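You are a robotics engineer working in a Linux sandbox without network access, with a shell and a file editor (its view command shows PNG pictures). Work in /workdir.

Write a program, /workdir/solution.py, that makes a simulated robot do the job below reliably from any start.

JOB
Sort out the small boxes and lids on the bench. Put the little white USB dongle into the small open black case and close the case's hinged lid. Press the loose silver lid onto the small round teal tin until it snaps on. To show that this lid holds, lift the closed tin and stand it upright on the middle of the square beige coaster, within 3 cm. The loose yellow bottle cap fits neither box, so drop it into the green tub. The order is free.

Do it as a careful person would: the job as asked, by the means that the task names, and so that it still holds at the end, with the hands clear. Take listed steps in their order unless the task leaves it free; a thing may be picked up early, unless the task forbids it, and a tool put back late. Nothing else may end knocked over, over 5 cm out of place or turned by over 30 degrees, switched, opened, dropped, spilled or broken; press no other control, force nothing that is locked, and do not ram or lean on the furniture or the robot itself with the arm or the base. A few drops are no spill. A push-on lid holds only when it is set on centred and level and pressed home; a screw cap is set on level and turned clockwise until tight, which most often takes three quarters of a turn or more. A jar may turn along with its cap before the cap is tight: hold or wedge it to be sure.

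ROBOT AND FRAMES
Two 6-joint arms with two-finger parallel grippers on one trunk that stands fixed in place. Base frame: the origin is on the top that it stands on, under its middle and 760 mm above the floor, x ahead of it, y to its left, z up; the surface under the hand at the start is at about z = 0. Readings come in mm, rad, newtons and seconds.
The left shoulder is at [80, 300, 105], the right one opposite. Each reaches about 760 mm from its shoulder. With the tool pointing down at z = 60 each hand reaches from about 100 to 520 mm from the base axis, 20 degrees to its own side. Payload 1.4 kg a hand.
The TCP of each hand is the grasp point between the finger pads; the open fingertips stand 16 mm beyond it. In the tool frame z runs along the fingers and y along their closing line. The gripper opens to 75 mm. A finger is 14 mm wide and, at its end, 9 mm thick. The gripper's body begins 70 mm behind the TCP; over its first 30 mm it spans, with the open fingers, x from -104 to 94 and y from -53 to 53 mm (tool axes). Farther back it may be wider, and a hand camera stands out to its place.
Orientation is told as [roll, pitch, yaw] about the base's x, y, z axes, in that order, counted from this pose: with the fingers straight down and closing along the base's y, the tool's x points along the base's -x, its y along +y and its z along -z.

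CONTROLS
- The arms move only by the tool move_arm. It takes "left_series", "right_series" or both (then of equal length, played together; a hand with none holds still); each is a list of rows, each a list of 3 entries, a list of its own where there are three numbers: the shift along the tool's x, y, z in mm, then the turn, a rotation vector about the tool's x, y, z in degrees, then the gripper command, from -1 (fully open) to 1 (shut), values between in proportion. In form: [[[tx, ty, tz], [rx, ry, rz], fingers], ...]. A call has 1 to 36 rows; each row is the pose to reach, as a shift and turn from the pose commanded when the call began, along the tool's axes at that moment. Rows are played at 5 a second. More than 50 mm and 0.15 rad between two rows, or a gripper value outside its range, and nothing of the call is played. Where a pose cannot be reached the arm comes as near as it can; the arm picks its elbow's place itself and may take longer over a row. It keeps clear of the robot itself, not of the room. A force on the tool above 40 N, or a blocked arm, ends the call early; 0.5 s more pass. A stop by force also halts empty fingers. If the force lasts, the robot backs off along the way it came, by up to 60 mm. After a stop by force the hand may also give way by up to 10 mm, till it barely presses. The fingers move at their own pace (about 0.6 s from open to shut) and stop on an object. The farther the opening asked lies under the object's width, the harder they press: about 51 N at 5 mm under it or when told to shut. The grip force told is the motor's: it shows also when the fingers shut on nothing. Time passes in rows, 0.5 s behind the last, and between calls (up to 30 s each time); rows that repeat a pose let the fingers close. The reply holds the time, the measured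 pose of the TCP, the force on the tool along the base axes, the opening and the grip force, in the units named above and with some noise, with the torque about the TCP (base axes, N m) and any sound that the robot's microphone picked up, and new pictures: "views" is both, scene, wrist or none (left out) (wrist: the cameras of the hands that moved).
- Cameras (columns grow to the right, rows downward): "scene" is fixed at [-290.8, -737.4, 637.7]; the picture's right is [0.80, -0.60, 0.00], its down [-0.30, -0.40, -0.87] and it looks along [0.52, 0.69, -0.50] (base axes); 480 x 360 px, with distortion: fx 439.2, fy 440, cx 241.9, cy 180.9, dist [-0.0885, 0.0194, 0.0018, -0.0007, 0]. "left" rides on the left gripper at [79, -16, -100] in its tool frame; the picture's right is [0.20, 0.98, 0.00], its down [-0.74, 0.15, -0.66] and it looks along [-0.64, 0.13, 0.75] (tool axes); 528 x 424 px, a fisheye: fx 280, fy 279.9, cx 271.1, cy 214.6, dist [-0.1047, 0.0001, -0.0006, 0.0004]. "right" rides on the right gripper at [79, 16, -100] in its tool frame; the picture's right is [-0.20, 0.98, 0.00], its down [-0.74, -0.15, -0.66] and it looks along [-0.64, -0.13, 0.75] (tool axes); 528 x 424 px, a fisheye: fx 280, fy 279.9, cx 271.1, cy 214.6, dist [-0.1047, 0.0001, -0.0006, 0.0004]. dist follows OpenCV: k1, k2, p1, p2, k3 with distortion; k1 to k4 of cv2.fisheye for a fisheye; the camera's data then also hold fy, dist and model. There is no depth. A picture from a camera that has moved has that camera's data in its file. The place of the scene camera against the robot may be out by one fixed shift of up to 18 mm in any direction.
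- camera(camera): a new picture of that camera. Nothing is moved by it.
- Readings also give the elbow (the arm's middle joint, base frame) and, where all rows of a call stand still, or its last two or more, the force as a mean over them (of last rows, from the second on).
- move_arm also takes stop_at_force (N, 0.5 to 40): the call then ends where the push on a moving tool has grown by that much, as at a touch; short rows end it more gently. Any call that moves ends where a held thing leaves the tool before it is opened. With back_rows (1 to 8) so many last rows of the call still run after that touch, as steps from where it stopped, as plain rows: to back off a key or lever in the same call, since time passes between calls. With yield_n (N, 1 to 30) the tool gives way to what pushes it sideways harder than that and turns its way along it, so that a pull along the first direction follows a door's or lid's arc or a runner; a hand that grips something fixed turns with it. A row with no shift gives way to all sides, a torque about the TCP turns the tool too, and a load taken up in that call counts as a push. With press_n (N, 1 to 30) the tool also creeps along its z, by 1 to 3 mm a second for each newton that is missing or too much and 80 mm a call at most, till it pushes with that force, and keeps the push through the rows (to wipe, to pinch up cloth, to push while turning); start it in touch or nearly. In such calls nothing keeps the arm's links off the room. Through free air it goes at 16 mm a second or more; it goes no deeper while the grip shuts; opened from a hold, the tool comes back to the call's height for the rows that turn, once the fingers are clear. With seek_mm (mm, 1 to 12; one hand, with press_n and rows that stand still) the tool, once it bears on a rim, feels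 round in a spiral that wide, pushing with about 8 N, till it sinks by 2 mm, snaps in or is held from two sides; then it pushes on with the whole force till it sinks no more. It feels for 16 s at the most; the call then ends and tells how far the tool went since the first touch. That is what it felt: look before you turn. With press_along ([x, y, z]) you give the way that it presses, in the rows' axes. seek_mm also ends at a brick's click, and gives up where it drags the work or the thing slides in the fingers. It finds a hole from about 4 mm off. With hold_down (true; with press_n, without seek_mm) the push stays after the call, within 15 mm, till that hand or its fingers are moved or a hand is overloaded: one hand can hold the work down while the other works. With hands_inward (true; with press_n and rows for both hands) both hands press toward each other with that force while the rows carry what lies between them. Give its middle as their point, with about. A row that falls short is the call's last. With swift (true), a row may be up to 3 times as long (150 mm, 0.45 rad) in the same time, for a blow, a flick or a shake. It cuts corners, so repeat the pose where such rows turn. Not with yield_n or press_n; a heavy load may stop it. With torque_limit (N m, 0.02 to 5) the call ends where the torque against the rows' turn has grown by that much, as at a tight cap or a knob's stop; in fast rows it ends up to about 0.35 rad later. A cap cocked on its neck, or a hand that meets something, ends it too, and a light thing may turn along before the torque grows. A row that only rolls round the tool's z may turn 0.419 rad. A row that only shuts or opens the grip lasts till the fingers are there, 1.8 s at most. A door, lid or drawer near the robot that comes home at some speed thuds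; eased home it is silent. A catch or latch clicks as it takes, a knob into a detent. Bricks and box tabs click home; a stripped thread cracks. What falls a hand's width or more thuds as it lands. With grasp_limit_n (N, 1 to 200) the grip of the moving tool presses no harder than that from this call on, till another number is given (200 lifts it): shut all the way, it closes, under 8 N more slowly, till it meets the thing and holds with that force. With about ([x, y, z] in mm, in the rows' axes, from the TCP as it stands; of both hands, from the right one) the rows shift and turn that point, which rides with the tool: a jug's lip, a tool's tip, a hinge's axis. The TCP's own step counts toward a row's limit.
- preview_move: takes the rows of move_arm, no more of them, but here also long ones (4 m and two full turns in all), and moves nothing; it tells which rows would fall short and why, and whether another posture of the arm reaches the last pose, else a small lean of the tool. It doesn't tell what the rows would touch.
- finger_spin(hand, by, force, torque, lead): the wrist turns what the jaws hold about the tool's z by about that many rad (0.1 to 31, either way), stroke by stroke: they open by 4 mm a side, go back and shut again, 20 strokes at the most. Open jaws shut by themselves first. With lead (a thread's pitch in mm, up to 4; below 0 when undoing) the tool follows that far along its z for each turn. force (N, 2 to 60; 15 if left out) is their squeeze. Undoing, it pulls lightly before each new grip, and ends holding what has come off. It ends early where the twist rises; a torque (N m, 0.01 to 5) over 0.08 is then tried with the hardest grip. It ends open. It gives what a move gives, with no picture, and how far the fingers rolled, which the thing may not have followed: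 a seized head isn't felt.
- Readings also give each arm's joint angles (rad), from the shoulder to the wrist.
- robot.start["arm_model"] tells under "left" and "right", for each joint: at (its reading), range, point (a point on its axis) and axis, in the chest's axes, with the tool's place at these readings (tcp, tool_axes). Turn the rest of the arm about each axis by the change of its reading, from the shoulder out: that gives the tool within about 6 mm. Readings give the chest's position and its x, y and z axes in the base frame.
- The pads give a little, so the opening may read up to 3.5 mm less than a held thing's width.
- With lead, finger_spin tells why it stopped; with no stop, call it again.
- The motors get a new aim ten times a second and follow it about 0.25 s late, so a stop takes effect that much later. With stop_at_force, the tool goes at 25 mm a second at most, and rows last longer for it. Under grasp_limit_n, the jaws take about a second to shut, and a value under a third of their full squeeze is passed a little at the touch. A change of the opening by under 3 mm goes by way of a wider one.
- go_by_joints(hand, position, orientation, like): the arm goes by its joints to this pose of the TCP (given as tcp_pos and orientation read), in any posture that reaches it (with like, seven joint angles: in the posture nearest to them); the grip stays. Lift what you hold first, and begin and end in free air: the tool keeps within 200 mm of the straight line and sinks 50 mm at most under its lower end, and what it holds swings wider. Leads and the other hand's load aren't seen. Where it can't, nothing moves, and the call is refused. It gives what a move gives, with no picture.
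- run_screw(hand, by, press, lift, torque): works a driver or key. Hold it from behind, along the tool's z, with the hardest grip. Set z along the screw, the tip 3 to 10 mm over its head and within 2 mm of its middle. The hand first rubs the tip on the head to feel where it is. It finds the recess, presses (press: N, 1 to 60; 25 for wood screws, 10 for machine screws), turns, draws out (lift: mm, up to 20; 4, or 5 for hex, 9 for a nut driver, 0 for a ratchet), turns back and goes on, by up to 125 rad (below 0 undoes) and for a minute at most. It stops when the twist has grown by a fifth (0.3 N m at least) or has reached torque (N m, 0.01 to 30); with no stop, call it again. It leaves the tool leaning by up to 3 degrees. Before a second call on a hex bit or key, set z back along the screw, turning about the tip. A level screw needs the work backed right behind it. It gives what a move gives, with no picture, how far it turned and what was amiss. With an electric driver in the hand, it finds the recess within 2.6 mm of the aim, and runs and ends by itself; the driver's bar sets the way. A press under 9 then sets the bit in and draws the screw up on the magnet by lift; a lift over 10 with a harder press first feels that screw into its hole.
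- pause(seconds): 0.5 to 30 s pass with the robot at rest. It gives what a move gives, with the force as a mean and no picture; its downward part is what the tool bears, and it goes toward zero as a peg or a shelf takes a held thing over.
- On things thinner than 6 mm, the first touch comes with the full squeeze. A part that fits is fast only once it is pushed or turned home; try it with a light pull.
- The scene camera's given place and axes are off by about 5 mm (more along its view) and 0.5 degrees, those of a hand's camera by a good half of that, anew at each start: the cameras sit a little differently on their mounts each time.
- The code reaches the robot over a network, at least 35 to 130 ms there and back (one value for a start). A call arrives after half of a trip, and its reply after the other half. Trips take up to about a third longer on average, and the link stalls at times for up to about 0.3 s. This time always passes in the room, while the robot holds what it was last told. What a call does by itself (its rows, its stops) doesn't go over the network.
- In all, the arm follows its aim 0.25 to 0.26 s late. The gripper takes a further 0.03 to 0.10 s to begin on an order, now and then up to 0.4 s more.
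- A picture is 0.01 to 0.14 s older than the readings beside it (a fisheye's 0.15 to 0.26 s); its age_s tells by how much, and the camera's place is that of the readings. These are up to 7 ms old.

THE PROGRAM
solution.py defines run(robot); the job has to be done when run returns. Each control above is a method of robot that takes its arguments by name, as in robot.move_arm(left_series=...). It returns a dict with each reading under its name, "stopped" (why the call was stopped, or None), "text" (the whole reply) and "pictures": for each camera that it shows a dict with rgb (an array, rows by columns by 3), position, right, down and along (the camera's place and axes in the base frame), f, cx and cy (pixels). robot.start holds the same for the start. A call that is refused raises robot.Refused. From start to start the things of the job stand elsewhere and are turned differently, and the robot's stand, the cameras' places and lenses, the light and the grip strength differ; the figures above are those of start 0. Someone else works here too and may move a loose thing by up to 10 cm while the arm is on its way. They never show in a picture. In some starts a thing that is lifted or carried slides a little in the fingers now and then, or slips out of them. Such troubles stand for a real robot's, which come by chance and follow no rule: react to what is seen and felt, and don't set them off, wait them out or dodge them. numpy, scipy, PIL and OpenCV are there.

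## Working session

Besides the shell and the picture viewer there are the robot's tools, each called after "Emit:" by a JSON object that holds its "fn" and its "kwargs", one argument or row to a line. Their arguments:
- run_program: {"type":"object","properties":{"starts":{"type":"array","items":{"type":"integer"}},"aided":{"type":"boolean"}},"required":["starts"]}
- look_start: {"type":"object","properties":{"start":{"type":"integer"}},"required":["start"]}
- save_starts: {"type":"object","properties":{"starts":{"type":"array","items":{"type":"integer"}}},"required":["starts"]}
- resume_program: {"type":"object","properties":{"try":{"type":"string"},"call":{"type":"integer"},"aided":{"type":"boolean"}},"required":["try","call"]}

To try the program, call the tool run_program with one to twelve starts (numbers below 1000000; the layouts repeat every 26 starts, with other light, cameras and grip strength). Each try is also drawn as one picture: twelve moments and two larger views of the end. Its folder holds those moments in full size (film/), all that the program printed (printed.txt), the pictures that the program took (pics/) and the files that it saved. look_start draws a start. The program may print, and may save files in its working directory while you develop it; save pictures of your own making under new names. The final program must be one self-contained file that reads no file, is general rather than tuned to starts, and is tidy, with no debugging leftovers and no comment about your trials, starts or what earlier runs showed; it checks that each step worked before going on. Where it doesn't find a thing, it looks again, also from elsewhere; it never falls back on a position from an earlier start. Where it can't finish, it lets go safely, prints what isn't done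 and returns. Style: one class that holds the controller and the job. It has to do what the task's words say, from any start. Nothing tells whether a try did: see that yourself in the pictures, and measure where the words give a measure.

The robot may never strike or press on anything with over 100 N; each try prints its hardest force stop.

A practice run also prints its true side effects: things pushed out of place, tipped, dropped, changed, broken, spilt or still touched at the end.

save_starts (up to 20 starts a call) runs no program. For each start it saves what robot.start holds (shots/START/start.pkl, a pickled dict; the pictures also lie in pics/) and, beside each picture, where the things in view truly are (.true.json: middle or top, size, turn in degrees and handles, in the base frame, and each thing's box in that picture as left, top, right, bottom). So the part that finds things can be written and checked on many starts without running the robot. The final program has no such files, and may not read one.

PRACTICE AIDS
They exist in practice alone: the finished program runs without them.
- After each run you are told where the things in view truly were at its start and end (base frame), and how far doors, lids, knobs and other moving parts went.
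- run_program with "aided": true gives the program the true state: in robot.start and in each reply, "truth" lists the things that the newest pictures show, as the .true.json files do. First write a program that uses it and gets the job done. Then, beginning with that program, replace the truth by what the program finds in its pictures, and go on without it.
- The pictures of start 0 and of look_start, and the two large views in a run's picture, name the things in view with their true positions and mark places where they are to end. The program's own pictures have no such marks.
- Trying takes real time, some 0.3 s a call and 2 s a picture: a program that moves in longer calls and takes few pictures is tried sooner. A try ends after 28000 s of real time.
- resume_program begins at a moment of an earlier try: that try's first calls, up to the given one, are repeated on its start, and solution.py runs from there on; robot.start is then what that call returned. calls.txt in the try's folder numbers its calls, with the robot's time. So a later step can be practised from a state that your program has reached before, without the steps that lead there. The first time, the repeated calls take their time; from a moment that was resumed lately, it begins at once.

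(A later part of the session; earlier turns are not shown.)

```bash
cd /workdir && sed -n 330,760p solution.py
```

```text
        inside = np.c_[np.full(len(side), 4), side * (self.read_gap(hand) / 2 + 3), np.full(len(side), -20)]
        is_tip = points[:, 2] > 10
        image = blur(picture["rgb"], 0.7)
        spread = np.array([3.0] * 3 + [0.004] * 3)
        mount = np.zeros(6)
        for reach in (25, 12, 12, 8, 4, 4):
            guess = pixels(mount, points)
            tangent = pixels(mount, edge_points(0.01)) - guess
            normal = tangent[:, ::-1] * (-1, 1) / norm(tangent)[:, None]
            normal *= np.sign(np.sum((guess - pixels(mount, inside)) * normal, 1))[:, None]
            offsets = np.arange(reach, -reach - 0.1, -0.5)
            profile = sample(image, guess[:, None] + offsets[:, None] * normal[:, None])
            slope = norm(profile[:, 2:] - profile[:, :-2])
            middle = slope[:, 1:-1]
            peaks = (middle >= slope[:, 2:]) & (middle > slope[:, :-2])
            peaks &= middle > np.maximum(6, 0.4 * slope.max(1))[:, None]
            rows, first = np.arange(len(points)), peaks.argmax(1) + 1
            fine = peak_offset(slope[rows, first - 1], slope[rows, first], slope[rows, first + 1])
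            found = guess + normal * (offsets[first + 1] - 0.5 * fine)[:, None]
            used = peaks.any(1) & ~(is_tip & (reach > 8))

            def misfit(trial):
                return np.r_[np.sum((pixels(trial, points) - found) * normal, 1) * used / 0.5, trial / spread]

            mount = least_squares(misfit, mount, loss="soft_l1", x_scale=spread).x
        if np.sum(used & (np.abs(misfit(mount)[:len(used)]) < 2)) < 0.6 * len(used):
            return False
        arm.eye, arm.eye_axes = arm.eye + mount[:3], arm.eye_axes @ turn(mount[3:])
        return True

    def camera_pose(self, hand, q, flaws=None):
        arm = self.arms[hand]
        place, axes = self.tool_pose(hand, q, flaws)
        return place + axes @ arm.eye, axes @ arm.eye_axes

    @staticmethod
    def finger_points(gap, side):
        """Corners of the sections of one finger, in the tool frame."""
        z, back, front, thick = FINGER.T
        return np.concatenate([np.c_[x, side * (gap / 2 + y), z] for x in (back, front) for y in (0 * z, thick)])

    def add_view(self, hand, picture):
        """Keep a wrist picture, with masks of where it shows the room and the bare bench."""
        arm = self.arms[hand]
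        rgb = picture["rgb"].astype(np.float32)
        rows, columns = np.indices(rgb.shape[:2])
        hidden = (np.hypot(columns - picture["cx"], rows - picture["cy"]) > 0.95 * picture["f"]).astype(np.uint8)
        hidden[rows > picture["cy"] + 0.3 * picture["f"]] = 1
        parts = [self.finger_points(self.read_gap(hand), side) for side in (-1, 1)]
        for part in parts + ([arm.held.points] if arm.held else []):
            corners = project(picture, (part - arm.eye) @ arm.eye_axes)
            cv2.fillConvexPoly(hidden, cv2.convexHull(corners.astype(np.int32)), 1)
        clear = cv2.erode(1 - hidden, np.ones((5, 5)), borderValue=0)
        smooth = blur(rgb, 1.5)
        tint = smooth / (smooth.sum(2, keepdims=True) + 10)
        grey = smooth.mean(2)
        dark = (clear > 0) & (grey < np.percentile(grey[clear > 0], 50))
        odd = (norm(tint - np.median(tint[dark], 0)) > 0.09) | (grey > 135)
        tones = np.log(rgb + 8)
        view = Record(hand=hand, lens=picture, q=self.read_joints(hand), play=np.zeros(6), grain=None,
                      tones=np.float16(tones - np.median(tones[dark], 0)), clear=clear,
                      bare=cv2.erode(clear * ~odd, np.ones((7, 7))))
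        view.place, view.axes = self.camera_pose(hand, view.q)
        self.views.append(view)
        return view

    @staticmethod
    def grid(area, height, step):
        x, y = np.meshgrid(np.arange(area[0], area[1], step), np.arange(area[2], area[3], step), indexing="ij")
        return np.stack([x, y, np.full_like(x, height)], -1)

    @staticmethod
    def pixels_of(view, points):
        return project(view.lens, np.float32(points - view.place) @ np.float32(view.axes))

    @staticmethod
    def footprint(view, points):
        """Length on a level plane that one pixel covers at these points."""
        x, y, z = np.moveaxis(np.float32(view.place - points), -1, 0)
        return (x * x + y * y + z * z) / np.maximum(z, 1) / float(view.lens["f"])

    def map_grain(self, view):
        """The grain of the bench in this view, as seen from straight above."""
        points = self.grid(BENCH, 0.0, GRAIN)
        pixels = self.pixels_of(view, points)
        shade = sample(view.tones, pixels).mean(2)
        valid = (sample(view.bare, pixels) > 0.99) & (self.footprint(view, points) < 2.6)
        fine, coarse = (blur(shade * valid, sigma) / (blur(valid, sigma) + 1e-3) for sigma in (1, 5))
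        view.grain = Record(image=np.float16((fine - coarse) * valid), valid=valid, place=view.place, axes=view.axes)

    @staticmethod
    def match_grain(one, other, search, half=14, step=18):
        """Rays of two views, each in its camera's axes, that meet the same spots of the bench."""
        shared = cv2.blur(np.float32(one.valid & other.valid), (2 * half + 1,) * 2)
        patches, scene = np.float32(one.image), np.float32(other.image)
        edge = half + search
        found = []
        for i, j in np.argwhere(shared[edge:-edge:step, edge:-edge:step] > 0.85) * step + edge:
            fit = cv2.matchTemplate(scene[i - edge:i + edge + 1, j - edge:j + edge + 1],
                                    patches[i - half:i + half + 1, j - half:j + half + 1], cv2.TM_CCOEFF_NORMED)
            k, m = np.unravel_index(fit.argmax(), fit.shape)
            if fit[k, m] > 0.6 and 0 < k < 2 * search and 0 < m < 2 * search:
                found.append([[i, j], [i + k - search + peak_offset(*fit[k - 1:k + 2, m]),
                                       j + m - search + peak_offset(*fit[k, m - 1:m + 2])]])
        if len(found) < 7:
            return None
        spots = np.array(found) * GRAIN + (BENCH[0], BENCH[2])
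        _, agree = cv2.findHomography(spots[:, 0], spots[:, 1], cv2.RANSAC, 2.0)
        if agree is None or agree.sum() < 7:
            return None
        spots = spots[agree[:, 0] > 0] @ np.eye(2, 3)
        return np.stack([(spots[:, k] - grain.place) @ grain.axes for k, grain in enumerate((one, other))], 1)

    def link_views(self, fresh, search):
        """Match each fresh view with those that overlap it most, of both hands."""
        for i in fresh:
            self.map_grain(self.views[i])
        self.matches = {pair: rays for pair, rays in self.matches.items() if not set(pair) & set(fresh)}
        for i in fresh:
            view = self.views[i]
            overlap = [np.count_nonzero(view.grain.valid & other.grain.valid) for other in self.views]
            ranked = [j for j in np.argsort(overlap)[::-1] if j != i]
            for j in ranked[:5] + [j for j in ranked if self.views[j].hand != view.hand][:2]:
                if (i, j) not in self.matches and (j, i) not in self.matches:
                    rays = self.match_grain(view.grain, self.views[j].grain, search)
                    if rays is not None:
                        self.matches[i, j] = rays

    def match_misfit(self):
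        """How far matched rays miss each other on the bench, and its slope by each camera's pose."""
        pairs = np.concatenate([np.tile(pair, (len(rays), 1)) for pair, rays in self.matches.items()])
        place = np.array([view.place for view in self.views])[pairs]
        rays = rotate(np.array([view.axes for view in self.views])[pairs], np.concatenate(list(self.matches.values())))
        rays *= -place[..., 2:] / rays[..., 2:]
        heights = place[..., 2].sum(1)
        sign = (480 / heights)[:, None] * (1, -1)      # a misfit in mm alone would pull the cameras down
        misfit = np.sum(sign[..., None] * (place + rays)[..., :2], 1)
        by_shift = sign[..., None, None] * (np.eye(2, 3) - (rays[..., :2] / rays[..., 2:])[..., None] * UP)
        by_turn = np.cross(rays[..., None, :], by_shift)
        by_shift[..., 2] -= (misfit / heights[:, None])[:, None]
        rows, columns = np.broadcast_arrays(np.arange(misfit.size).reshape(-1, 1, 2, 1),
                                            6 * pairs[..., None, None] + np.arange(6))
        slopes = np.concatenate([by_shift, by_turn], -1)
        return misfit, sparse.csr_matrix((slopes.ravel(), (rows.ravel(), columns.ravel())),
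                                         (misfit.size, 6 * len(self.views)))

    def adjust(self, tolerances):
        """Fit the arms' flaws and each view's joint play to all matches of the grain."""
        count, size = len(self.views), len(FLAWS)
        spread = np.r_[FLAWS, FLAWS, np.full(6 * count, PLAY)]
        nudges = np.r_[np.zeros((1, size)), np.diag(FLAWS) * 1e-3][:, None]
        for tolerance in tolerances if self.matches else ():
            poses = np.zeros((6 * count, len(spread)))
            for k, hand in enumerate(HANDS):
                own = [i for i, view in enumerate(self.views) if view.hand == hand]
                if not own:
                    continue
                q = np.array([self.views[i].q + self.views[i].play for i in own])
                place, axes = self.camera_pose(hand, q, self.arms[hand].flaws + nudges)
                slopes = np.concatenate([place[1:] - place[0], turn_between(axes[0], axes[1:])], -1) * 1e3
                for n, i in enumerate(own):
                    poses[6 * i:6 * i + 6, k * size:(k + 1) * size] = slopes[:, n].T
                    poses[6 * i:6 * i + 6, 2 * size + 6 * i:2 * size + 6 * i + 6] = slopes[:6, n].T * PLAY / FLAWS[:6]
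            misfit, slopes = self.match_misfit()
            weight = np.repeat(1 / (1 + (norm(misfit) / tolerance) ** 2), 2)
            state = np.concatenate([self.arms[hand].flaws for hand in HANDS] + [view.play for view in self.views])
            normal = poses.T @ ((slopes.T @ sparse.diags(weight) @ slopes) @ poses) + np.eye(len(spread))
            pull = poses.T @ (slopes.T @ (weight * misfit.ravel())) + state / spread
            state = state - spread * np.linalg.solve(normal, pull)
            for k, hand in enumerate(HANDS):
                self.arms[hand].flaws = state[k * size:(k + 1) * size]
            for view, play in zip(self.views, state[2 * size:].reshape(-1, 6)):
                view.play = play
                view.place, view.axes = self.camera_pose(view.hand, view.q + play)

    def calibrate(self):
        """Bring all views so far into one frame; tell whether the grain bears it out."""
        for search, loose in ((24, 20), (10, 5), (3, 1)):
            self.link_views(range(len(self.views)), search)
            self.adjust((loose, loose, 2, 0.8, 0.8))
        linked = [self.views[i].hand for i in set(np.ravel(list(self.matches)))]
        return all(linked.count(hand) >= 5 for hand in HANDS) and np.median(norm(self.match_misfit()[0])) < 1

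    # ------------------------------------------------------------------ finding things

    def blocks(self, ignore=None):
        """The things on the bench as upright blocks: name, place, yaw and size."""
        for name, thing in self.things.items():
            if name != ignore:
                yield name, thing.place, thing.yaw, SHAPES[name].size
            if name != ignore and name == "open case":
                for foot, size in OPEN_LID:
                    yield "case lid", thing.place + turn(UP * thing.yaw) @ foot, thing.yaw, size

    def unhidden(self, name, view):
        """Mask of where a view could show the named thing; the boxes can hide a small one."""
        mask = view.clear.copy()
        for other, place, yaw, size in self.blocks("coaster"):
            if name in SMALL and other not in SMALL:
                corners = self.pixels_of(view, place + hull(size) @ turn(UP * yaw).T)
                cv2.fillConvexPoly(mask, cv2.convexHull(corners.astype(np.int32)), 0)
        return mask

    def evidence(self, name, views, points, step):
        """Edge direction (as a doubled angle) and colour match on a level grid, pooled over views."""
        total = np.zeros(points.shape[:2] + (3,), np.float32)
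        weights = np.full(points.shape[:2], 1e-4, np.float32)
        for view in views:
            pixels = self.pixels_of(view, points)
            footprint = self.footprint(view, points)
            seen = cv2.erode(sample(self.unhidden(name, view), pixels), np.ones((3, 3))) * (footprint < 3.5)
            if not seen.any():
                continue
            image = sample(view.tones, pixels)
            across, along = np.gradient(blur(image, max(0.5, 0.6 / step)), step, axis=(0, 1))
            xx, yy, xy = (np.mean(a * b, 2) for a, b in ((across, across), (along, along), (across, along)))
            strength = xx + yy + (0.035 / np.maximum(footprint, 0.8)) ** 2
            weight = seen / np.maximum(footprint, 0.8) ** 2
            signs = np.dstack([(xx - yy) / strength, 2 * xy / strength, colour_match(image, SHAPES[name].colour)])
            total += weight[..., None] * signs
            weights += weight
        return np.moveaxis(total / weights[..., None], 2, 0).copy()

    def floor_under(self, name, points):
        """The height on which the named thing would rest at these points: the bench or the coaster."""
        coaster, size = self.things.get("coaster"), SHAPES["coaster"].size
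        if coaster is None or not SHAPES[name].grip:
            return np.zeros(points.shape[:-1])
        return size[3] * (outside(points, coaster.place, coaster.yaw, size) < 0)

    def scan(self, name, views, area, floor, step, yaws):
        """The best fit of a shape that rests on this floor with its middle in the area."""
        look = SHAPES[name]
        pad = int(max(norm(edge[:, :2]).max() for edge in look.edges.values()) / step) + 3
        points = self.grid(area + pad * step * np.array([-1, 1, -1, 1]), floor, step)
        fields = {height: self.evidence(name, views, points + height * UP, step) for height in look.edges}
        middles = points[pad:-pad, pad:-pad]
        rests = self.floor_under(name, middles) == floor
        for x, y, size in FIXTURES:
            rests &= outside(middles, (x, y, 0), 0.0, size) > 0

        def shifted(height, points, yaw):
            offsets = np.rint(points[:, :2] @ turn(UP * yaw)[:2, :2].T / step).astype(int) + pad
            return [fields[height][:, i:i + rests.shape[0], j:j + rests.shape[1]] for i, j in offsets]

        fits = []
        for yaw in yaws:
            edges = np.zeros(rests.shape, np.float32)
            for height, edge in look.edges.items():
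                for field, angle in zip(shifted(height, edge, yaw), 2 * (edge[:, 2] + yaw)):
                    edges += field[0] * np.float32(np.cos(angle)) + field[1] * np.float32(np.sin(angle))
            colour = sum(field[2] for field in shifted(*look.patch, yaw)) / len(look.patch[1])
            score = rests * edges / sum(map(len, look.edges.values())) * np.minimum(colour / 0.5, 1)
            best = np.unravel_index(score.argmax(), score.shape)
            fits.append(Record(place=middles[best].copy(), yaw=yaw, score=float(score[best])))
        return max(fits, key=lambda fit: fit.score)

    def search(self, name, views, near=None, within=0, swing=180):
        """Where the named thing shows best in these views: on the whole bench, or near an earlier find."""
        def around(place, reach):
            return np.repeat(place[:2], 2) + reach * np.array([-1, 1, -1, 1])

        period = SHAPES[name].period
        swing = min(swing, period / 2)
        turns = np.radians(np.arange(-swing, swing + 1, 6)) + (near.yaw if near else 0)
        area = around(near.place, within) if near else np.array([50.0, 460.0, -600.0, 500.0])
        fits = []
        for floor in np.unique(self.floor_under(name, self.grid(area, 0.0, 4))):
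            part = around(self.things["coaster"].place, 72) if floor and not near else area
            rough = self.scan(name, views, part, floor, GRAIN, turns)
            yaws = rough.yaw + np.radians(np.arange(-6, 7) if period else [0])
            fits.append(self.scan(name, views, around(rough.place, 4), floor, 0.4, yaws))
        return max(fits, key=lambda fit: fit.score)

    def thing(self, name):
        if name not in self.things:
            raise RuntimeError(f"the {name} was not found")
        return self.things[name]

    def look(self, hand):
        """Take a wrist picture and tie it into the map."""
        view = self.add_view(hand, self.photograph(hand))
        for search in (8, 3):
            self.link_views([len(self.views) - 1], search)
            self.adjust((5, 0.8, 0.8) if search > 3 else (0.8, 0.8))
        held = self.arms[hand].held
        if held and held.name in ("lid", "closed tin"):
            self.measure_lid(hand, view)
        return view

    def in_sight(self, name, view):
        """The share of a thing's outline that this view shows well."""
        thing = self.things[name]
        height, edge = next(iter(SHAPES[name].edges.items()))
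        points = thing.place + at_height(edge, height) @ turn(UP * thing.yaw).T
        seen = sample(self.unhidden(name, view), self.pixels_of(view, points)[None])[0]
        return np.mean(seen * (self.footprint(view, points) < 1.5))

    def follow(self, name, view):
        """Bring a thing's place up to date from one view; tell whether the view shows it."""
        least = SHAPES[name].least
        found = self.search(name, [view], self.things[name], 8, 12)
        if found.score < 1.3 * least:
            elsewhere = self.search(name, [view], self.things[name], 130)
            found = elsewhere if elsewhere.score > max(found.score, least) + 0.1 else found
        if found.score > least:
            self.things[name] = found
        return found.score > least

    def shows_inside(self, box, name, view):
        """Whether the view shows about a square centimetre of the named thing's colour through a box's mouth."""
        thing, size = self.things[box], SHAPES[box].size
        points = self.grid(np.repeat(thing.place[:2], 2) + (-80, 80, -80, 80), WALL + SHAPES[name].size[3], 1.0)
        mouth = points + (view.place - points) * (size[3] - points[..., 2:]) / (view.place[2] - points[..., 2:])
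        inner = np.maximum(*(outside(spots, thing.place, thing.yaw, size) for spots in (points, mouth))) < -WALL - 1
        pixels = self.pixels_of(view, points)
        match = colour_match(sample(view.tones, pixels), SHAPES[name].colour) * sample(view.clear, pixels) * inner
        return np.count_nonzero(match > 0.8) > 80

    def shows_tin(self, view, foot, up=UP):
        """Whether the view shows the teal bands of a tin that stands, or hangs, with its foot there."""
        facing = np.arctan2(*(view.place - foot)[1::-1]) + np.linspace(-0.8, 0.8, 9)
        ring = 23 * np.c_[np.cos(facing), np.sin(facing)]
        points = foot + at_height(ring, 0) + np.array([8, 12, 55, 60])[:, None, None] * up
        return colour_match(sample(view.tones, self.pixels_of(view, points)), TEAL).mean() > 0.25

    def measure_lid(self, hand, view):
        """Notice if the lid, alone or on its tin, has slid or turned between the pads."""
        arm = self.arms[hand]
        held = arm.held
        height, = SHAPES[held.name].edges
        ring = at_height(disc(2), 0)
        spokes = np.r_[ring, ring[ring[:, 0] < -0.5]]       # the top edge, and the skirt's edge toward the camera
        drop = np.where(np.arange(len(spokes)) < len(ring), 0, -10.3)[:, None] * UP
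        lit = (spokes[:, 0] < -0.5) & (drop[:, 2] == 0)
        tones = blur(view.tones, 0.8)
        top = held.foot + height * bearing(0, held.tilt)[2]

        def contrast(trials, width):
            inner, outer = (trials[:, None, :3] + (radius * spokes + drop) @ bearing(0, trials[:, 3])
                            for radius in (24.4 - width, 24.4 + width))
            rise = np.subtract(*(sample(tones, project(view.lens, (points - arm.eye) @ arm.eye_axes))
                                 for points in (inner, outer)))
            return np.tanh(3 * np.where(lit, rise.mean(2), np.abs(rise).mean(2))).mean(1)

        best = np.r_[top, held.tilt]
        for spans, count, width in (((12, 12, 0.45), 25, 1.0), ((1.5, 1.5, 0.06), 13, 0.5)):
            x, z, tilt = (steps.ravel() for steps in np.meshgrid(*np.outer(spans, np.linspace(-1, 1, count))))
            trials = best + np.c_[x, 0 * x, z, tilt]
            score = np.concatenate([contrast(batch, width) for batch in np.split(trials, count)])
            score -= 0.004 * np.hypot(x, z) + 0.2 * np.abs(tilt)
            best = trials[score.argmax()]
        tilt = best[3] if abs(best[3] - held.tilt) > 0.12 else held.tilt
        if score.max() > 0.3 and (norm(best[:3] - top) > 2.5 or tilt != held.tilt):
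            arm.held = self.hold(held.name, best[:3] - height * bearing(0, tilt)[2], tilt, held.width)

    def mount_cameras(self):
        """Fit each camera to its hand, trying other stretches of the wall until the fingers show well."""
        for hand, heading in product(HANDS, (0, 20, -20)):
            if not self.arms[hand].mounted:
                self.travel(hand, self.posture(hand, *np.add(FACING_WALL, (0, heading, 0, 0, 0, 0))))
                self.arms[hand].mounted = self.fit_camera_mount(hand, self.photograph(hand))

    def survey(self, swing):
        """Picture the whole bench from above, with all postures swung by an angle, and calibrate on it."""
        for hand in HANDS:
            self.park(self.other(hand))
            for pose in SURVEY + (0, swing, 0, 2 * swing, 0, 0):
                self.travel(hand, self.posture(hand, *pose))
                self.add_view(hand, self.photograph(hand))
        self.park(HANDS[1])
        if not self.calibrate():
            for arm in self.arms.values():
                arm.flaws = np.zeros(len(FLAWS))
            raise RuntimeError("the pictures of the bench do not fit together")

    def find_things(self):
        """Search all views for every thing; what has been done to the boxes tells their look-alikes apart."""
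        self.things = {}
        for name, look in SHAPES.items():
            found = self.search(name, self.views)
            if found.score > look.least:
                self.things[name] = found
        if not self.dongle_stowed:
            self.things.pop("shut case", None)
        if "lid" in self.things:
            self.lid_pressed = self.lid_proven = False
        self.things.pop("open tin" if self.lid_pressed else "closed tin", None)
        for rivals in (CASES, TINS, DONGLES):
            for name in sorted(self.things.keys() & rivals, key=lambda name: self.things[name].score)[:-1]:
                del self.things[name]

    def take_stock(self, swing):
        """Map the bench anew, and look again from elsewhere if the coaster or one of the three boxes is missing."""
        self.mount_cameras()
        self.views, self.matches, self.things = [], {}, {}
        for more in (0, -11 if swing > 0 else 11):
            self.survey(swing + more)
            self.find_things()
            if len(self.things.keys() - SMALL) == 4:
                break

    # ------------------------------------------------------------------ planning

    @staticmethod
    def other(hand):
        return HANDS[hand == HANDS[0]]

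    def posture(self, hand, radius, heading, height, yaw, pitch, roll):
        """Joints for a pose told about the arm's own foot, in degrees that count toward the middle."""
        heading, yaw, roll = np.radians([heading, yaw, roll]) * MIRROR[hand]
        facing = turn(UP * heading)
        place = self.arms[hand].point[0] * (1, 1, 0) + facing @ (radius, 0, height)
        q, _ = self.solve(hand, place, facing @ turn([roll, 0, 0]) @ turn([0, np.radians(pitch), 0]) @ bearing(yaw, 0))
        return np.clip(q, *(self.arms[hand].limits + (0.04, -0.04)).T)

    def hand_points(self, hand, opening):
        """Points on the fingers, the gripper's body and its camera, in the tool frame."""
        fingers = [self.finger_points(opening, side) for side in (-1, 1)]
        between = [(points + np.roll(points, 2 * len(FINGER), 0)) / 2 for points in fingers]
        body = self.grid((-104, 100, -54, 55), -70.0, 18).reshape(-1, 3)
        camera = self.arms[hand].eye + self.grid((-18, 19, -20, 21), 25.0, 18).reshape(-1, 3)
        wrist = at_height(outline(90, 90, 45, (-55, 0), 8), -190)
        return np.concatenate(fingers + between + [body, camera, wrist])

    @staticmethod
    def hold(name, foot, tilt, width):
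        """A thing in the fingers: the middle of its foot in the tool frame, and the tilt that keeps it level."""
        points = foot + hull(SHAPES[name].size) @ bearing(0, tilt)
        return Record(name=name, width=width, foot=foot, tilt=tilt, points=points)
```

```bash
cd /workdir && sed -n 760,1280p solution.py
```

```text
    def clearance(self, points, ignore=None, within=None):
        """The least distance from each set of points to what stands on the bench; within a box, to its walls."""
        fixtures = [("fixture", np.array([x, y, 0]), 0.0, size) for x, y, size in FIXTURES]
        least = np.inf
        for name, place, yaw, size in [*fixtures, *self.blocks(ignore)]:
            aside = outside(points, place, yaw, size)
            aside = -aside - WALL if name == within else aside
            above = points[..., 2] - place[2] - size[3]
            distance = np.hypot(np.maximum(aside, 0), np.maximum(above, 0)) + np.minimum(np.maximum(aside, above), 0)
            least = np.minimum(least, distance.min(-1))
        return least

    def wrist_clearance(self, hand, q):
        """The room round the motor that juts out behind the wrist; none near where the arm was once blocked."""
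        arm = self.arms[hand]
        _, _, points, directions = self.chain(hand, q + arm.flaws[:6])
        room = self.clearance((points - 45 * MIRROR[hand] * directions)[..., 4:5, :]) - 30
        for blocked in arm.blocked:
            room[np.abs(q - blocked).max(-1) < 0.2] = -10
        return room

    def choose(self, hands, path, opening, anchor=PINCH, yaws=YAWS, tilts=TILTS, leans=0.0, **exempt):
        """The best hand and bearing of the tool for taking its anchor point along a path.

        The merit is about 2.5 for an easy plan, and below UNFIT where the hand would run into
        something or does not reach.
        """
        yaw, tilt = (values.ravel() for values in np.meshgrid(yaws, tilts))
        axes = bearing(yaw, tilt + np.broadcast_to(leans, len(path))[:, None])
        places = np.asarray(path)[:, None] - axes @ anchor
        options = []
        for hand in hands:
            q, margin = self.solve(hand, places, axes)
            points = places[..., None, :] + self.hand_points(hand, opening) @ np.swapaxes(axes, -1, -2)
            room = np.minimum(self.clearance(points, **exempt), self.wrist_clearance(hand, q)).min(0)
            margin = margin.min(0)
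            detour = np.abs(q[0] - self.read_joints(hand)).max(-1)
            merit = (np.minimum(room, 8) / 4 + np.minimum(room, 25) / 40 + 6 * np.minimum(margin - 0.15, 0)
                     - 1.5 * np.abs(tilt) - 0.1 * np.abs(q[-1, :, 5]) - 0.1 * np.abs(q[-1, :, 0])
                     + 0.3 * (detour < 0.2) - 10 * (room < -3) - 100 * (margin < 0.03))
            k = merit.argmax()
            options.append(Record(hand=hand, axes=bearing(yaw[k], tilt[k]), tilt=tilt[k], anchor=anchor, path=path,
                                  opening=opening, q=q[0, k], merit=merit[k], room=room[k]))
        return max(options, key=lambda option: option.merit)

    def yaws_facing(self, name):
        """Yaws that keep the camera, and the flat of the fingers, off the hinge side of the case."""
        return self.thing(name).yaw + YAWS[:13] if name == "open case" else YAWS

    def grasp_plan(self, name, goal, onward):
        """The grasp from which the hand also gets on best with the thing, and can look at its goal."""
        thing, look = self.thing(name), SHAPES[name]
        options = []
        for skew, length, shift, drawback in GRIPS if name in DONGLES else GRIPS[:1]:
            width = length or look.size[1]
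            yaws = thing.yaw + np.radians([skew, skew + 180]) if look.period else YAWS
            spot = thing.place + turn(UP * thing.yaw) @ (shift, 0, 0)
            for hand, tilt in product(HANDS, TILTS):
                grip = look.grip + 7 * abs(np.sin(tilt))
                path = [spot + z * UP for z in (max(60, look.size[3] + 30), look.size[3] + 16, grip)]
                plan = self.choose([hand], path, width + LEEWAY, yaws=yaws, tilts=[tilt], ignore=name)
                plan.held = self.hold(name, PINCH - grip * bearing(0, tilt)[2], tilt, width)
                plan.merit -= drawback
                options.append(plan)
        blind = {hand: self.vantage_plan(goal, [hand]).merit < UNFIT for hand in HANDS}

        def overall(plan):
            return plan.merit + max(onward(plan.hand, plan.held).merit - 4 * blind[plan.hand], -8)

        return max(sorted(options, key=lambda plan: -plan.merit)[:14], key=overall)

    def vantage_plan(self, name, hands=HANDS, aside=50):
        """A pose from which the camera looks steeply down on a thing, past the fingers and their load."""
        spot = self.thing(name).place + (TALLEST + 12) * UP
        return self.choose(hands, [spot], 50, np.array([aside, 0, TIP]), self.yaws_facing(name))

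    def filling_plan(self, box, hand, held):
        """The way into a box, as deep as its walls allow and a little off its hinge side."""
        thing, rim = self.thing(box), SHAPES[box].size[3]
        spot = thing.place + turn(UP * thing.yaw) @ (0, -3, 0)
        for depth in (10, 4, -4):
            plan = self.choose([hand], [spot + z * UP for z in (rim + 28, rim + 10, rim - depth)], held.width + 8,
                               held.foot, tilts=[held.tilt], ignore=held.name, within=box)
            if plan.room > 4:
                break
        plan.merit += depth / 30
        return plan

    def closing_plan(self):
        """The way down behind the open lid of the case and over its hinge."""
        case = self.thing("open case")
        angles = np.radians(np.arange(100, 15, -10))
        arc = HINGE + turn(np.outer(angles, (-1, 0, 0))) @ (0, -42, 16)
        path = case.place + np.r_[[(0, 70, 110), (0, 70, 72)], arc, [(0, -12, 56)]] @ turn(UP * case.yaw).T
        return self.choose(HANDS, path, 0, yaws=self.yaws_facing("open case"), ignore="open case")

    def capping_plan(self, hand, held):
        """The way of the lid onto the tin, first slanted and then level."""
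        path = [self.thing("open tin").place + z * UP for z in (100, 80, 90, LID_SEAT)]
        return self.choose([hand], path, held.width + LEEWAY, held.foot, tilts=[held.tilt],
                           leans=[HOOK, HOOK, 0, 0], ignore="open tin")

    def standing_plan(self, spot, hand, held):
        """The way straight down to a spot where the held thing is to stand."""
        path = [spot + z * UP for z in (30, 10, 0)]
        return self.choose([hand], path, held.width + LEEWAY, held.foot, tilts=[held.tilt], ignore=held.name)

    def righting_plan(self):
        """A slanted grasp across the lying tin, from which a quarter turn about the closing line stands it up."""
        tin, look = self.thing("lying tin"), SHAPES["lying tin"]
        width, length = look.size[:2]
        spot = tin.place + turn(UP * tin.yaw) @ (0, RIGHTING_GRIP - length / 2, 0)
        path = [spot + z * UP for z in (85, 65, look.grip)]
        options = []
        for hand, tilt in product(HANDS, RIGHTING):
            quarter = np.copysign(np.pi / 2, tilt)
            plan = self.choose([hand], path, width + LEEWAY, yaws=[tin.yaw + quarter], tilts=[tilt], ignore="lying tin")
            foot = PINCH - RIGHTING_GRIP * bearing(0, tilt - quarter)[2]
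            plan.held = self.hold("closed tin", foot, tilt - quarter, width)
            plan.merit += self.standing_plan(self.free_spot(), hand, plan.held).merit
            options.append(plan)
        return max(options, key=lambda plan: plan.merit)

    def free_spot(self):
        """A bare place near the middle of the bench, where both hands reach."""
        spots = self.grid((150, 400, -300, 300), 0.0, 15).reshape(-1, 3)
        return spots[np.argmax(10 * np.minimum(self.clearance(spots[:, None]), 65) - norm(spots - (260, 0, 0)))]

    # ------------------------------------------------------------------ moving

    def play(self, hand, places, axes, rest=2, **options):
        """Send poses, as the robot reads them, in as many calls as they need; tell what stopped them."""
        arm = self.arms[hand]
        grip = float(np.clip(1 - 2 * arm.opening / OPEN, -1, 1))
        poses = list(zip(places, axes)) + [(places[-1], axes[-1])] * rest
        for first in range(0, len(poses), 36):
            start, start_axes = arm.aim
            batch = poses[first:first + 36]
            rows = [[((place - start) @ start_axes).tolist(),
                     np.degrees(turn_between(start_axes, frame) @ start_axes).tolist(), grip] for place, frame in batch]
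            self.reading = self.robot.move_arm(**{hand + "_series": rows}, **options)
            self.snapped |= "snap" in str(self.reading.get("heard"))
            stopped = self.reading["stopped"] or next((key for key in self.reading if "out of reach" in key), "")
            arm.aim = self.read_pose(hand) if stopped else batch[-1]
            if "something outside" in stopped:
                arm.blocked.append(self.read_joints(hand))
            if "row's line" in stopped:     # after a touch the command stays on that line, as far as the tool got
                row = min(int(re.search(r"row (\d+)", stopped)[1]), len(batch)) - 1
                line = np.linspace(batch[row - 1][0] if row else start, batch[row][0], 20)
                arm.aim = line[norm(line - arm.aim[0]).argmin()], batch[row][1]
            if arm.held and ("left the tool" in stopped or self.read_gap(hand) < 0.4 * arm.held.width):
                name, arm.held = arm.held.name, None
                raise RuntimeError(f"the {name} slipped out of the fingers")
            if stopped:
                return stopped
        return ""

    @staticmethod
    def require_free(stopped):
        if stopped:
            raise RuntimeError(f"a move was cut short: {stopped}")

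    def stay(self, hand, rows, **options):
        place, axes = self.arms[hand].aim
        return self.play(hand, [place], [axes], rows - 1, **options)

    def photograph(self, hand):
        self.stay(hand, 2, views="wrist")
        return self.reading["pictures"][hand]

    def set_fingers(self, hand, opening):
        arm = self.arms[hand]
        if opening != arm.opening:
            arm.opening, arm.held = opening, None
            self.stay(hand, 6)

    def aimed_joints(self, hand):
        """The joints that belong to the pose last commanded."""
        arm = self.arms[hand]
        q = self.read_joints(hand)
        place, axes = self.tool_pose(hand, q)
        read, read_axes = self.read_pose(hand)
        return self.solve(hand, place + arm.aim[0] - read, axes @ read_axes.T @ arm.aim[1], q)[0]

    def trim(self, hand):
        """After a free move, allow from now on for a share of what the tool rests off its aim."""
        arm = self.arms[hand]
        (place, axes), (read, read_axes) = arm.aim, self.read_pose(hand)
        arm.aim = (place + read) / 2, turn(turn_between(axes, read_axes) / 3) @ axes

    def aim_at(self, hand, q, rest):
        place, axes, _, _ = self.chain(hand, q)
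        return self.play(hand, [place], [axes], rest)

    def run_through(self, hand, corners, step, **options):
        """Move through postures, straight in the joints, easing in and out."""
        corners = np.array([self.aimed_joints(hand), *corners])
        fine = np.concatenate([np.linspace(a, b, 12)[:-1] for a, b in zip(corners, corners[1:])] + [corners[-1:]])
        places, axes, _, _ = self.chain(hand, fine)
        effort = np.maximum(norm(np.diff(places, axis=0)) / step,
                            norm(turn_between(axes[:-1], axes[1:])) / min(0.12, step / 80))
        run = np.r_[0, np.cumsum(effort + 1e-9)]
        paces = np.ones(int(np.ceil(run[-1])) + 1)
        paces[[0, -1]] = 0.5
        spots = np.cumsum(paces) / paces.sum() * run[-1]
        places, axes, _, _ = self.chain(hand, np.stack([np.interp(spots, run, joint) for joint in fine.T], 1))
        return self.play(hand, places, axes, **options)

    def raised(self, hand, q):
        """The posture lifted to each cruising height, leaning outward where the wrist needs it."""
        place, axes = self.tool_pose(hand, q)
        leans = turn(-np.arange(0, 0.9, 0.1)[:, None] * self.chain(hand, q)[3][1])
        lifts = np.maximum(CRUISE - place[2], 0)
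        options, margin = self.solve(hand, place + lifts[:, None, None] * UP, leans @ axes, q)
        return options[np.arange(len(lifts)), (margin > 0.02).argmax(1)]

    def travel(self, hand, goal):
        """Go to a posture over everything in the way; what the hand holds stays as low as it may."""
        arm = self.arms[hand]
        points = self.hand_points(hand, self.read_gap(hand))
        if arm.held:
            points = np.r_[points, arm.held.points]
        routes = np.linspace(self.raised(hand, self.read_joints(hand)), self.raised(hand, goal), 20)
        places, axes = self.tool_pose(hand, routes)
        swept = places[..., None, :] + points @ np.swapaxes(axes, -1, -2)
        floor = TALLEST if not arm.held and norm(places[0, 0, :2] - places[-1, 0, :2]) > 60 else 0
        room = np.minimum(self.clearance(swept).min(0), swept[..., 2].min((0, 2)) - floor)
        best = np.argmax(np.minimum(room, 18) - CRUISE / 50)
        self.require_free(self.run_through(hand, [routes[0, best], routes[-1, best], goal], 25 if arm.held else 40))
        self.trim(hand)

    def park(self, hand):
        goal = self.posture(hand, *PARK)
        if np.abs(goal - self.read_joints(hand)).max() > 0.15:
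            self.travel(hand, goal)

    def anchor_place(self, plan):
        place, axes = self.tool_pose(plan.hand, self.read_joints(plan.hand))
        return place + axes @ plan.anchor

    def slide(self, plan, path, step=12, lean=0.0, **options):
        """Take the plan's anchor point along straight lines, leaning the tool about it; tell what stopped it."""
        q = self.read_joints(plan.hand)
        present = turn_between(plan.axes, self.tool_pose(plan.hand, q)[1]) @ plan.axes[:, 1]
        corners = np.c_[[self.anchor_place(plan), *path], [present] + [lean] * len(path)]
        fine = np.concatenate([np.linspace(a, b, 4)[1:] for a, b in zip(corners, corners[1:])])
        axes = plan.axes @ turn(fine[:, 3:] * (0, 1, 0))
        q, margin = self.solve(plan.hand, fine[:, :3] - axes @ plan.anchor, axes, q)
        if margin.min() < 0:
            raise RuntimeError(f"the {plan.hand} hand does not reach that far")
        return self.run_through(plan.hand, q, step, **options)

    def move(self, plan, path, step=12, lean=0.0):
        self.require_free(self.slide(plan, path, step, lean))
        self.trim(plan.hand)

    def settle(self, plan, target, lean=0.0):
        """Go to the target and work off what the joints' friction leaves of the way."""
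        for _ in range(4):
            self.move(plan, [target], 8, lean)
            if norm(self.anchor_place(plan) - target) < 1.2:
                break

    def touch_down(self, plan, target, step=2.5):
        """Lower gently until something bears the hand; tell how far above the target that is."""
        short = np.inf
        for _ in range(5):                  # the joints' friction can feign a touch as the arm sets off
            self.slide(plan, [target], step, stop_at_force=6)
            before, short = short, self.anchor_place(plan)[2] - target[2]
            if short < 3.5 or before - short < 0.8:
                break
        return short

    def press_till_snap(self, plan):
        """Push straight down, harder and harder, with an aim that allows for the give of each joint."""
        hand = plan.hand
        rest = self.aimed_joints(hand)
        tcp, axes, points, directions = self.chain(hand, self.read_joints(hand))
        torques = np.cross(directions, tcp + axes @ plan.anchor - points) @ -UP / 1000
        softness = SOFTNESS + self.arms[hand].flaws[6:12]
        for force in range(8, 40, 5):
            if self.aim_at(hand, rest + softness * torques * force, 2) or self.snapped:
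                break
            if self.anchor_place(plan)[2] < plan.path[-1][2] - 7:
                raise RuntimeError("nothing bears the lid")
        self.aim_at(hand, rest, 2)

    # ------------------------------------------------------------------ handling things

    def hover(self, name, plan):
        """Take the hand to where a plan begins, and set its fingers if they are empty."""
        if plan.merit < UNFIT:
            raise RuntimeError(f"no hand gets at the {name}")
        self.park(self.other(plan.hand))
        self.travel(plan.hand, plan.q)
        if not self.arms[plan.hand].held:
            self.set_fingers(plan.hand, plan.opening)

    def approach(self, name, planner):
        """Hover as planned and look; plan anew for as long as things turn out to lie elsewhere."""
        plan = planner()
        for attempt in range(5):
            self.hover(name, plan)
            view = self.look(plan.hand)
            for other in [key for key in self.things if key != name and self.in_sight(key, view) > 0.9]:
                self.follow(other, view)
            place = self.things[name].place
            if self.in_sight(name, view) > 0.6 and not self.follow(name, view):
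                raise RuntimeError(f"the {name} is not where it was")
            old, plan = plan, planner()
            if plan.merit < UNFIT or norm(self.things[name].place - place) > 10:
                continue
            if plan.hand == old.hand and np.abs(plan.q - old.q).max() < 0.2:
                return plan
            if attempt >= 2:                # plans of like merit may take turns without end
                self.hover(name, plan)
                return plan
        raise RuntimeError(f"the {name} does not stay put")

    def pinch(self, name, plan):
        """Go down round a thing, shut the fingers and check that they stop at its width."""
        hand, width = plan.hand, plan.held.width
        self.set_fingers(hand, plan.opening)
        self.move(plan, plan.path[1:2])
        self.settle(plan, plan.path[2])
        self.set_fingers(hand, 0)
        if not width - 7 < self.read_gap(hand) < width + 4:
            self.set_fingers(hand, max(plan.opening, self.read_gap(hand) + 6))
            raise RuntimeError(f"the fingers missed the {name}")

    def pick_up(self, name, goal, onward):
        """Grasp a thing with the hand that can take it on from there, lift it and return that hand."""
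        plan = self.approach(name, lambda: self.grasp_plan(name, goal, onward))
        self.pinch(name, plan)
        hand = plan.hand
        place, axes = self.tool_pose(hand, self.read_joints(hand))
        foot = (np.r_[plan.path[2][:2], self.things.pop(name).place[2]] - place) @ axes * (1, 0, 1)
        self.arms[hand].held = self.hold(name, foot, plan.tilt, plan.held.width)
        self.lifted.add(name)
        self.move(plan, [plan.path[2] + 28 * UP], 8)
        return hand

    def stand_down(self, plan):
        """Lower what the hand holds until it stands, let go and rise clear of it."""
        self.move(plan, plan.path[1:2])
        self.touch_down(plan, plan.path[2] - 2 * UP)
        self.set_fingers(plan.hand, plan.opening)
        self.move(plan, [plan.path[2] + 40 * UP])

    def set_aside(self, hand):
        """Stand what the hand holds on a bare place, and return that place."""
        plan = self.standing_plan(self.free_spot(), hand, self.arms[hand].held)
        self.travel(hand, plan.q)
        self.stand_down(plan)
        return plan.path[-1]

    def recover(self):
        """Set down whatever a hand still holds, and take the hands out of the way."""
        for hand, arm in self.arms.items():
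            try:
                if arm.held:
                    self.set_aside(hand)
                self.park(hand)
                self.set_fingers(hand, OPEN)
            except self.setbacks as trouble:
                print(f"Setback: {trouble}")

    def lies_in(self, name, box):
        """Look into a box and tell whether the thing is there."""
        self.approach(box, lambda: self.vantage_plan(box))
        return self.shows_inside(box, name, self.views[-1])

    def put_away(self, name, box):
        """Put a small thing into an open box, unless an earlier attempt has left it there."""
        if self.lies_in(name, box) and name in self.lifted:
            return
        hand = self.pick_up(name, box, lambda hand, held: self.filling_plan(box, hand, held))
        self.approach(box, lambda: self.vantage_plan(box, [hand]))
        plan = self.filling_plan(box, hand, self.arms[hand].held)
        self.hover(box, plan)
        self.settle(plan, plan.path[1])
        self.touch_down(plan, plan.path[2])
        self.set_fingers(hand, plan.opening)
        self.move(plan, plan.path[:1])
        if not self.lies_in(name, box):
            raise RuntimeError(f"the {name} did not land in the {box}")

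    def close_case(self):
        """Sweep the lid over with shut fingers, press it down and see that the case is shut."""
        plan = self.approach("open case", self.closing_plan)
        self.move(plan, plan.path[:2])
        self.move(plan, plan.path[2:], 5)
        short = self.touch_down(plan, plan.path[-1] - 13 * UP, 0.5)
        self.move(plan, [plan.path[-1] + 40 * UP])
        plan = self.vantage_plan("open case")
        self.hover("case", plan)
        view = self.look(plan.hand)
        still_open, shut = (self.search(name, [view], self.things["open case"], 25, 30) for name in CASES)
        if short > 9 or shut.score < max(still_open.score, SHAPES["shut case"].least):
            raise RuntimeError("the lid of the case did not shut")
        del self.things["open case"]
        self.things["shut case"] = shut

    def seat_lid(self, hand):
        """Hook the slanted lid over the rim, draw it home and level it; return the plan if it went on."""
        arm = self.arms[hand]
        self.approach("open tin", lambda: self.vantage_plan("open tin", [hand]))
        plan = self.capping_plan(hand, arm.held)
        self.hover("open tin", plan)
        tin = self.things["open tin"]
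        if not self.shows_tin(self.look(hand), tin.place):
            return None
        plan.anchor = arm.held.foot
        plan.axes = plan.axes @ turn([0, arm.held.tilt - plan.tilt, 0])
        sideways = plan.axes[:, 1]
        low_side = np.cross(UP, sideways)
        self.move(plan, [tin.place + 13 * low_side + z * UP for z in (96, 84)], 5, HOOK)
        self.settle(plan, tin.place + 12 * low_side + HOOKING[0][1] * UP, HOOK)
        self.snapped = False
        for shift, height, slant in HOOKING:
            self.require_free(self.slide(plan, [tin.place + shift * low_side + height * UP], 2, slant * HOOK))
        tin.place = np.r_[self.anchor_place(plan)[:2], tin.place[2]]
        if self.touch_down(plan, tin.place + (LID_SEAT - 1) * UP) < 5.5:
            return plan
        loose = tin.place + 83 * UP
        self.move(plan, [loose + shake * sideways for shake in (3, -3, 3, -3, 0)] + [loose + 17 * UP], 5)
        return None

    def cap_tin(self):
        """Set the lid on the tin and press it home; lifting the tin afterwards is the check."""
        hand = self.pick_up("lid", "open tin", self.capping_plan)
        plan = self.seat_lid(hand) or self.seat_lid(hand)
        if not plan:
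            raise RuntimeError("the lid does not go onto the tin")
        self.lid_pressed = True
        self.press_till_snap(plan)
        self.set_fingers(hand, plan.opening)
        self.things["closed tin"] = self.things.pop("open tin")
        self.move(plan, [self.things["closed tin"].place + 100 * UP])

    def right_tin(self):
        """Stand a toppled tin up again; the next look at it is the check."""
        plan = self.approach("lying tin", self.righting_plan)
        self.pinch("lying tin", plan)
        del self.things["lying tin"]
        self.arms[plan.hand].held = plan.held
        self.move(plan, [plan.path[2] + RIGHTING_GRIP * UP], 8)
        place = self.set_aside(plan.hand)
        self.things["closed tin" if self.lid_pressed else "open tin"] = Record(place=place, yaw=0.0, score=0.0)

    def stand_tin(self):
        """Lift the tin by its lid, which shows that the lid holds, and stand it on the coaster."""
        def onto_coaster(hand, held):
            return self.standing_plan(self.thing("coaster").place + SHAPES["coaster"].size[3] * UP, hand, held)

        tin = self.thing("closed tin")
        hand = self.pick_up("closed tin", "coaster", onto_coaster)
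        arm = self.arms[hand]
        view = self.look(hand)
        place, axes = self.tool_pose(hand, view.q + view.play)
        if not self.shows_tin(view, place + axes @ arm.held.foot, axes @ bearing(0, arm.held.tilt)[2]):
            self.things["open tin"], self.lid_pressed = tin, False
            arm.held = self.hold("lid", PINCH * (1, 0, 0) + (TIP + 1) * UP, arm.held.tilt, arm.held.width)
            raise RuntimeError("the lid came off the tin")
        self.lid_proven = True
        plan = self.approach("coaster", lambda: onto_coaster(hand, arm.held))
        self.stand_down(plan)
        self.things["closed tin"] = Record(place=plan.path[2], yaw=0.0, score=0.0)

    # ------------------------------------------------------------------ the job

    def see_to_cap(self):
        self.put_away("cap", "tub")

    def see_to_case(self):
        if not (self.dongle_stowed and "shut case" in self.things):
            self.put_away(max(DONGLES, key=self.things.__contains__), "open case")
            self.dongle_stowed = True
            self.close_case()

    def tin_is_centred(self):
        return norm((self.thing("closed tin").place - self.thing("coaster").place)[:2]) < 20

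    def see_to_tin(self):
        if "lying tin" in self.things:
            self.right_tin()
        if "closed tin" not in self.things:
            self.cap_tin()
        if not (self.lid_proven and self.tin_is_centred()):
            self.stand_tin()
            self.approach("closed tin", lambda: self.vantage_plan("closed tin", aside=28))
            if not (self.follow("coaster", self.views[-1]) and self.tin_is_centred()):
                raise RuntimeError("the tin is not on the middle of the coaster")

    def run(self):
        """Do the chores in turn; after a setback, map the bench anew and leave that chore for last."""
        chores = [("the yellow cap is not in the tub", self.see_to_cap),
                  ("the dongle is not shut in the case", self.see_to_case),
                  ("the tin does not stand closed on the coaster", self.see_to_tin)]
        for attempt in range(ROUNDS):
            try:
                self.take_stock((0, 7, -7)[attempt % 3])
                while chores:
                    chores[0][1]()
                    del chores[0]
            except self.setbacks as trouble:
                print(f"Setback: {trouble}")
                chores = chores[1:] + chores[:1]
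            self.recover()
            if not chores:
                break
        for shortfall, _ in chores:
            print(f"Not done: {shortfall}.")


def run(robot):
    Job(robot).run()
```

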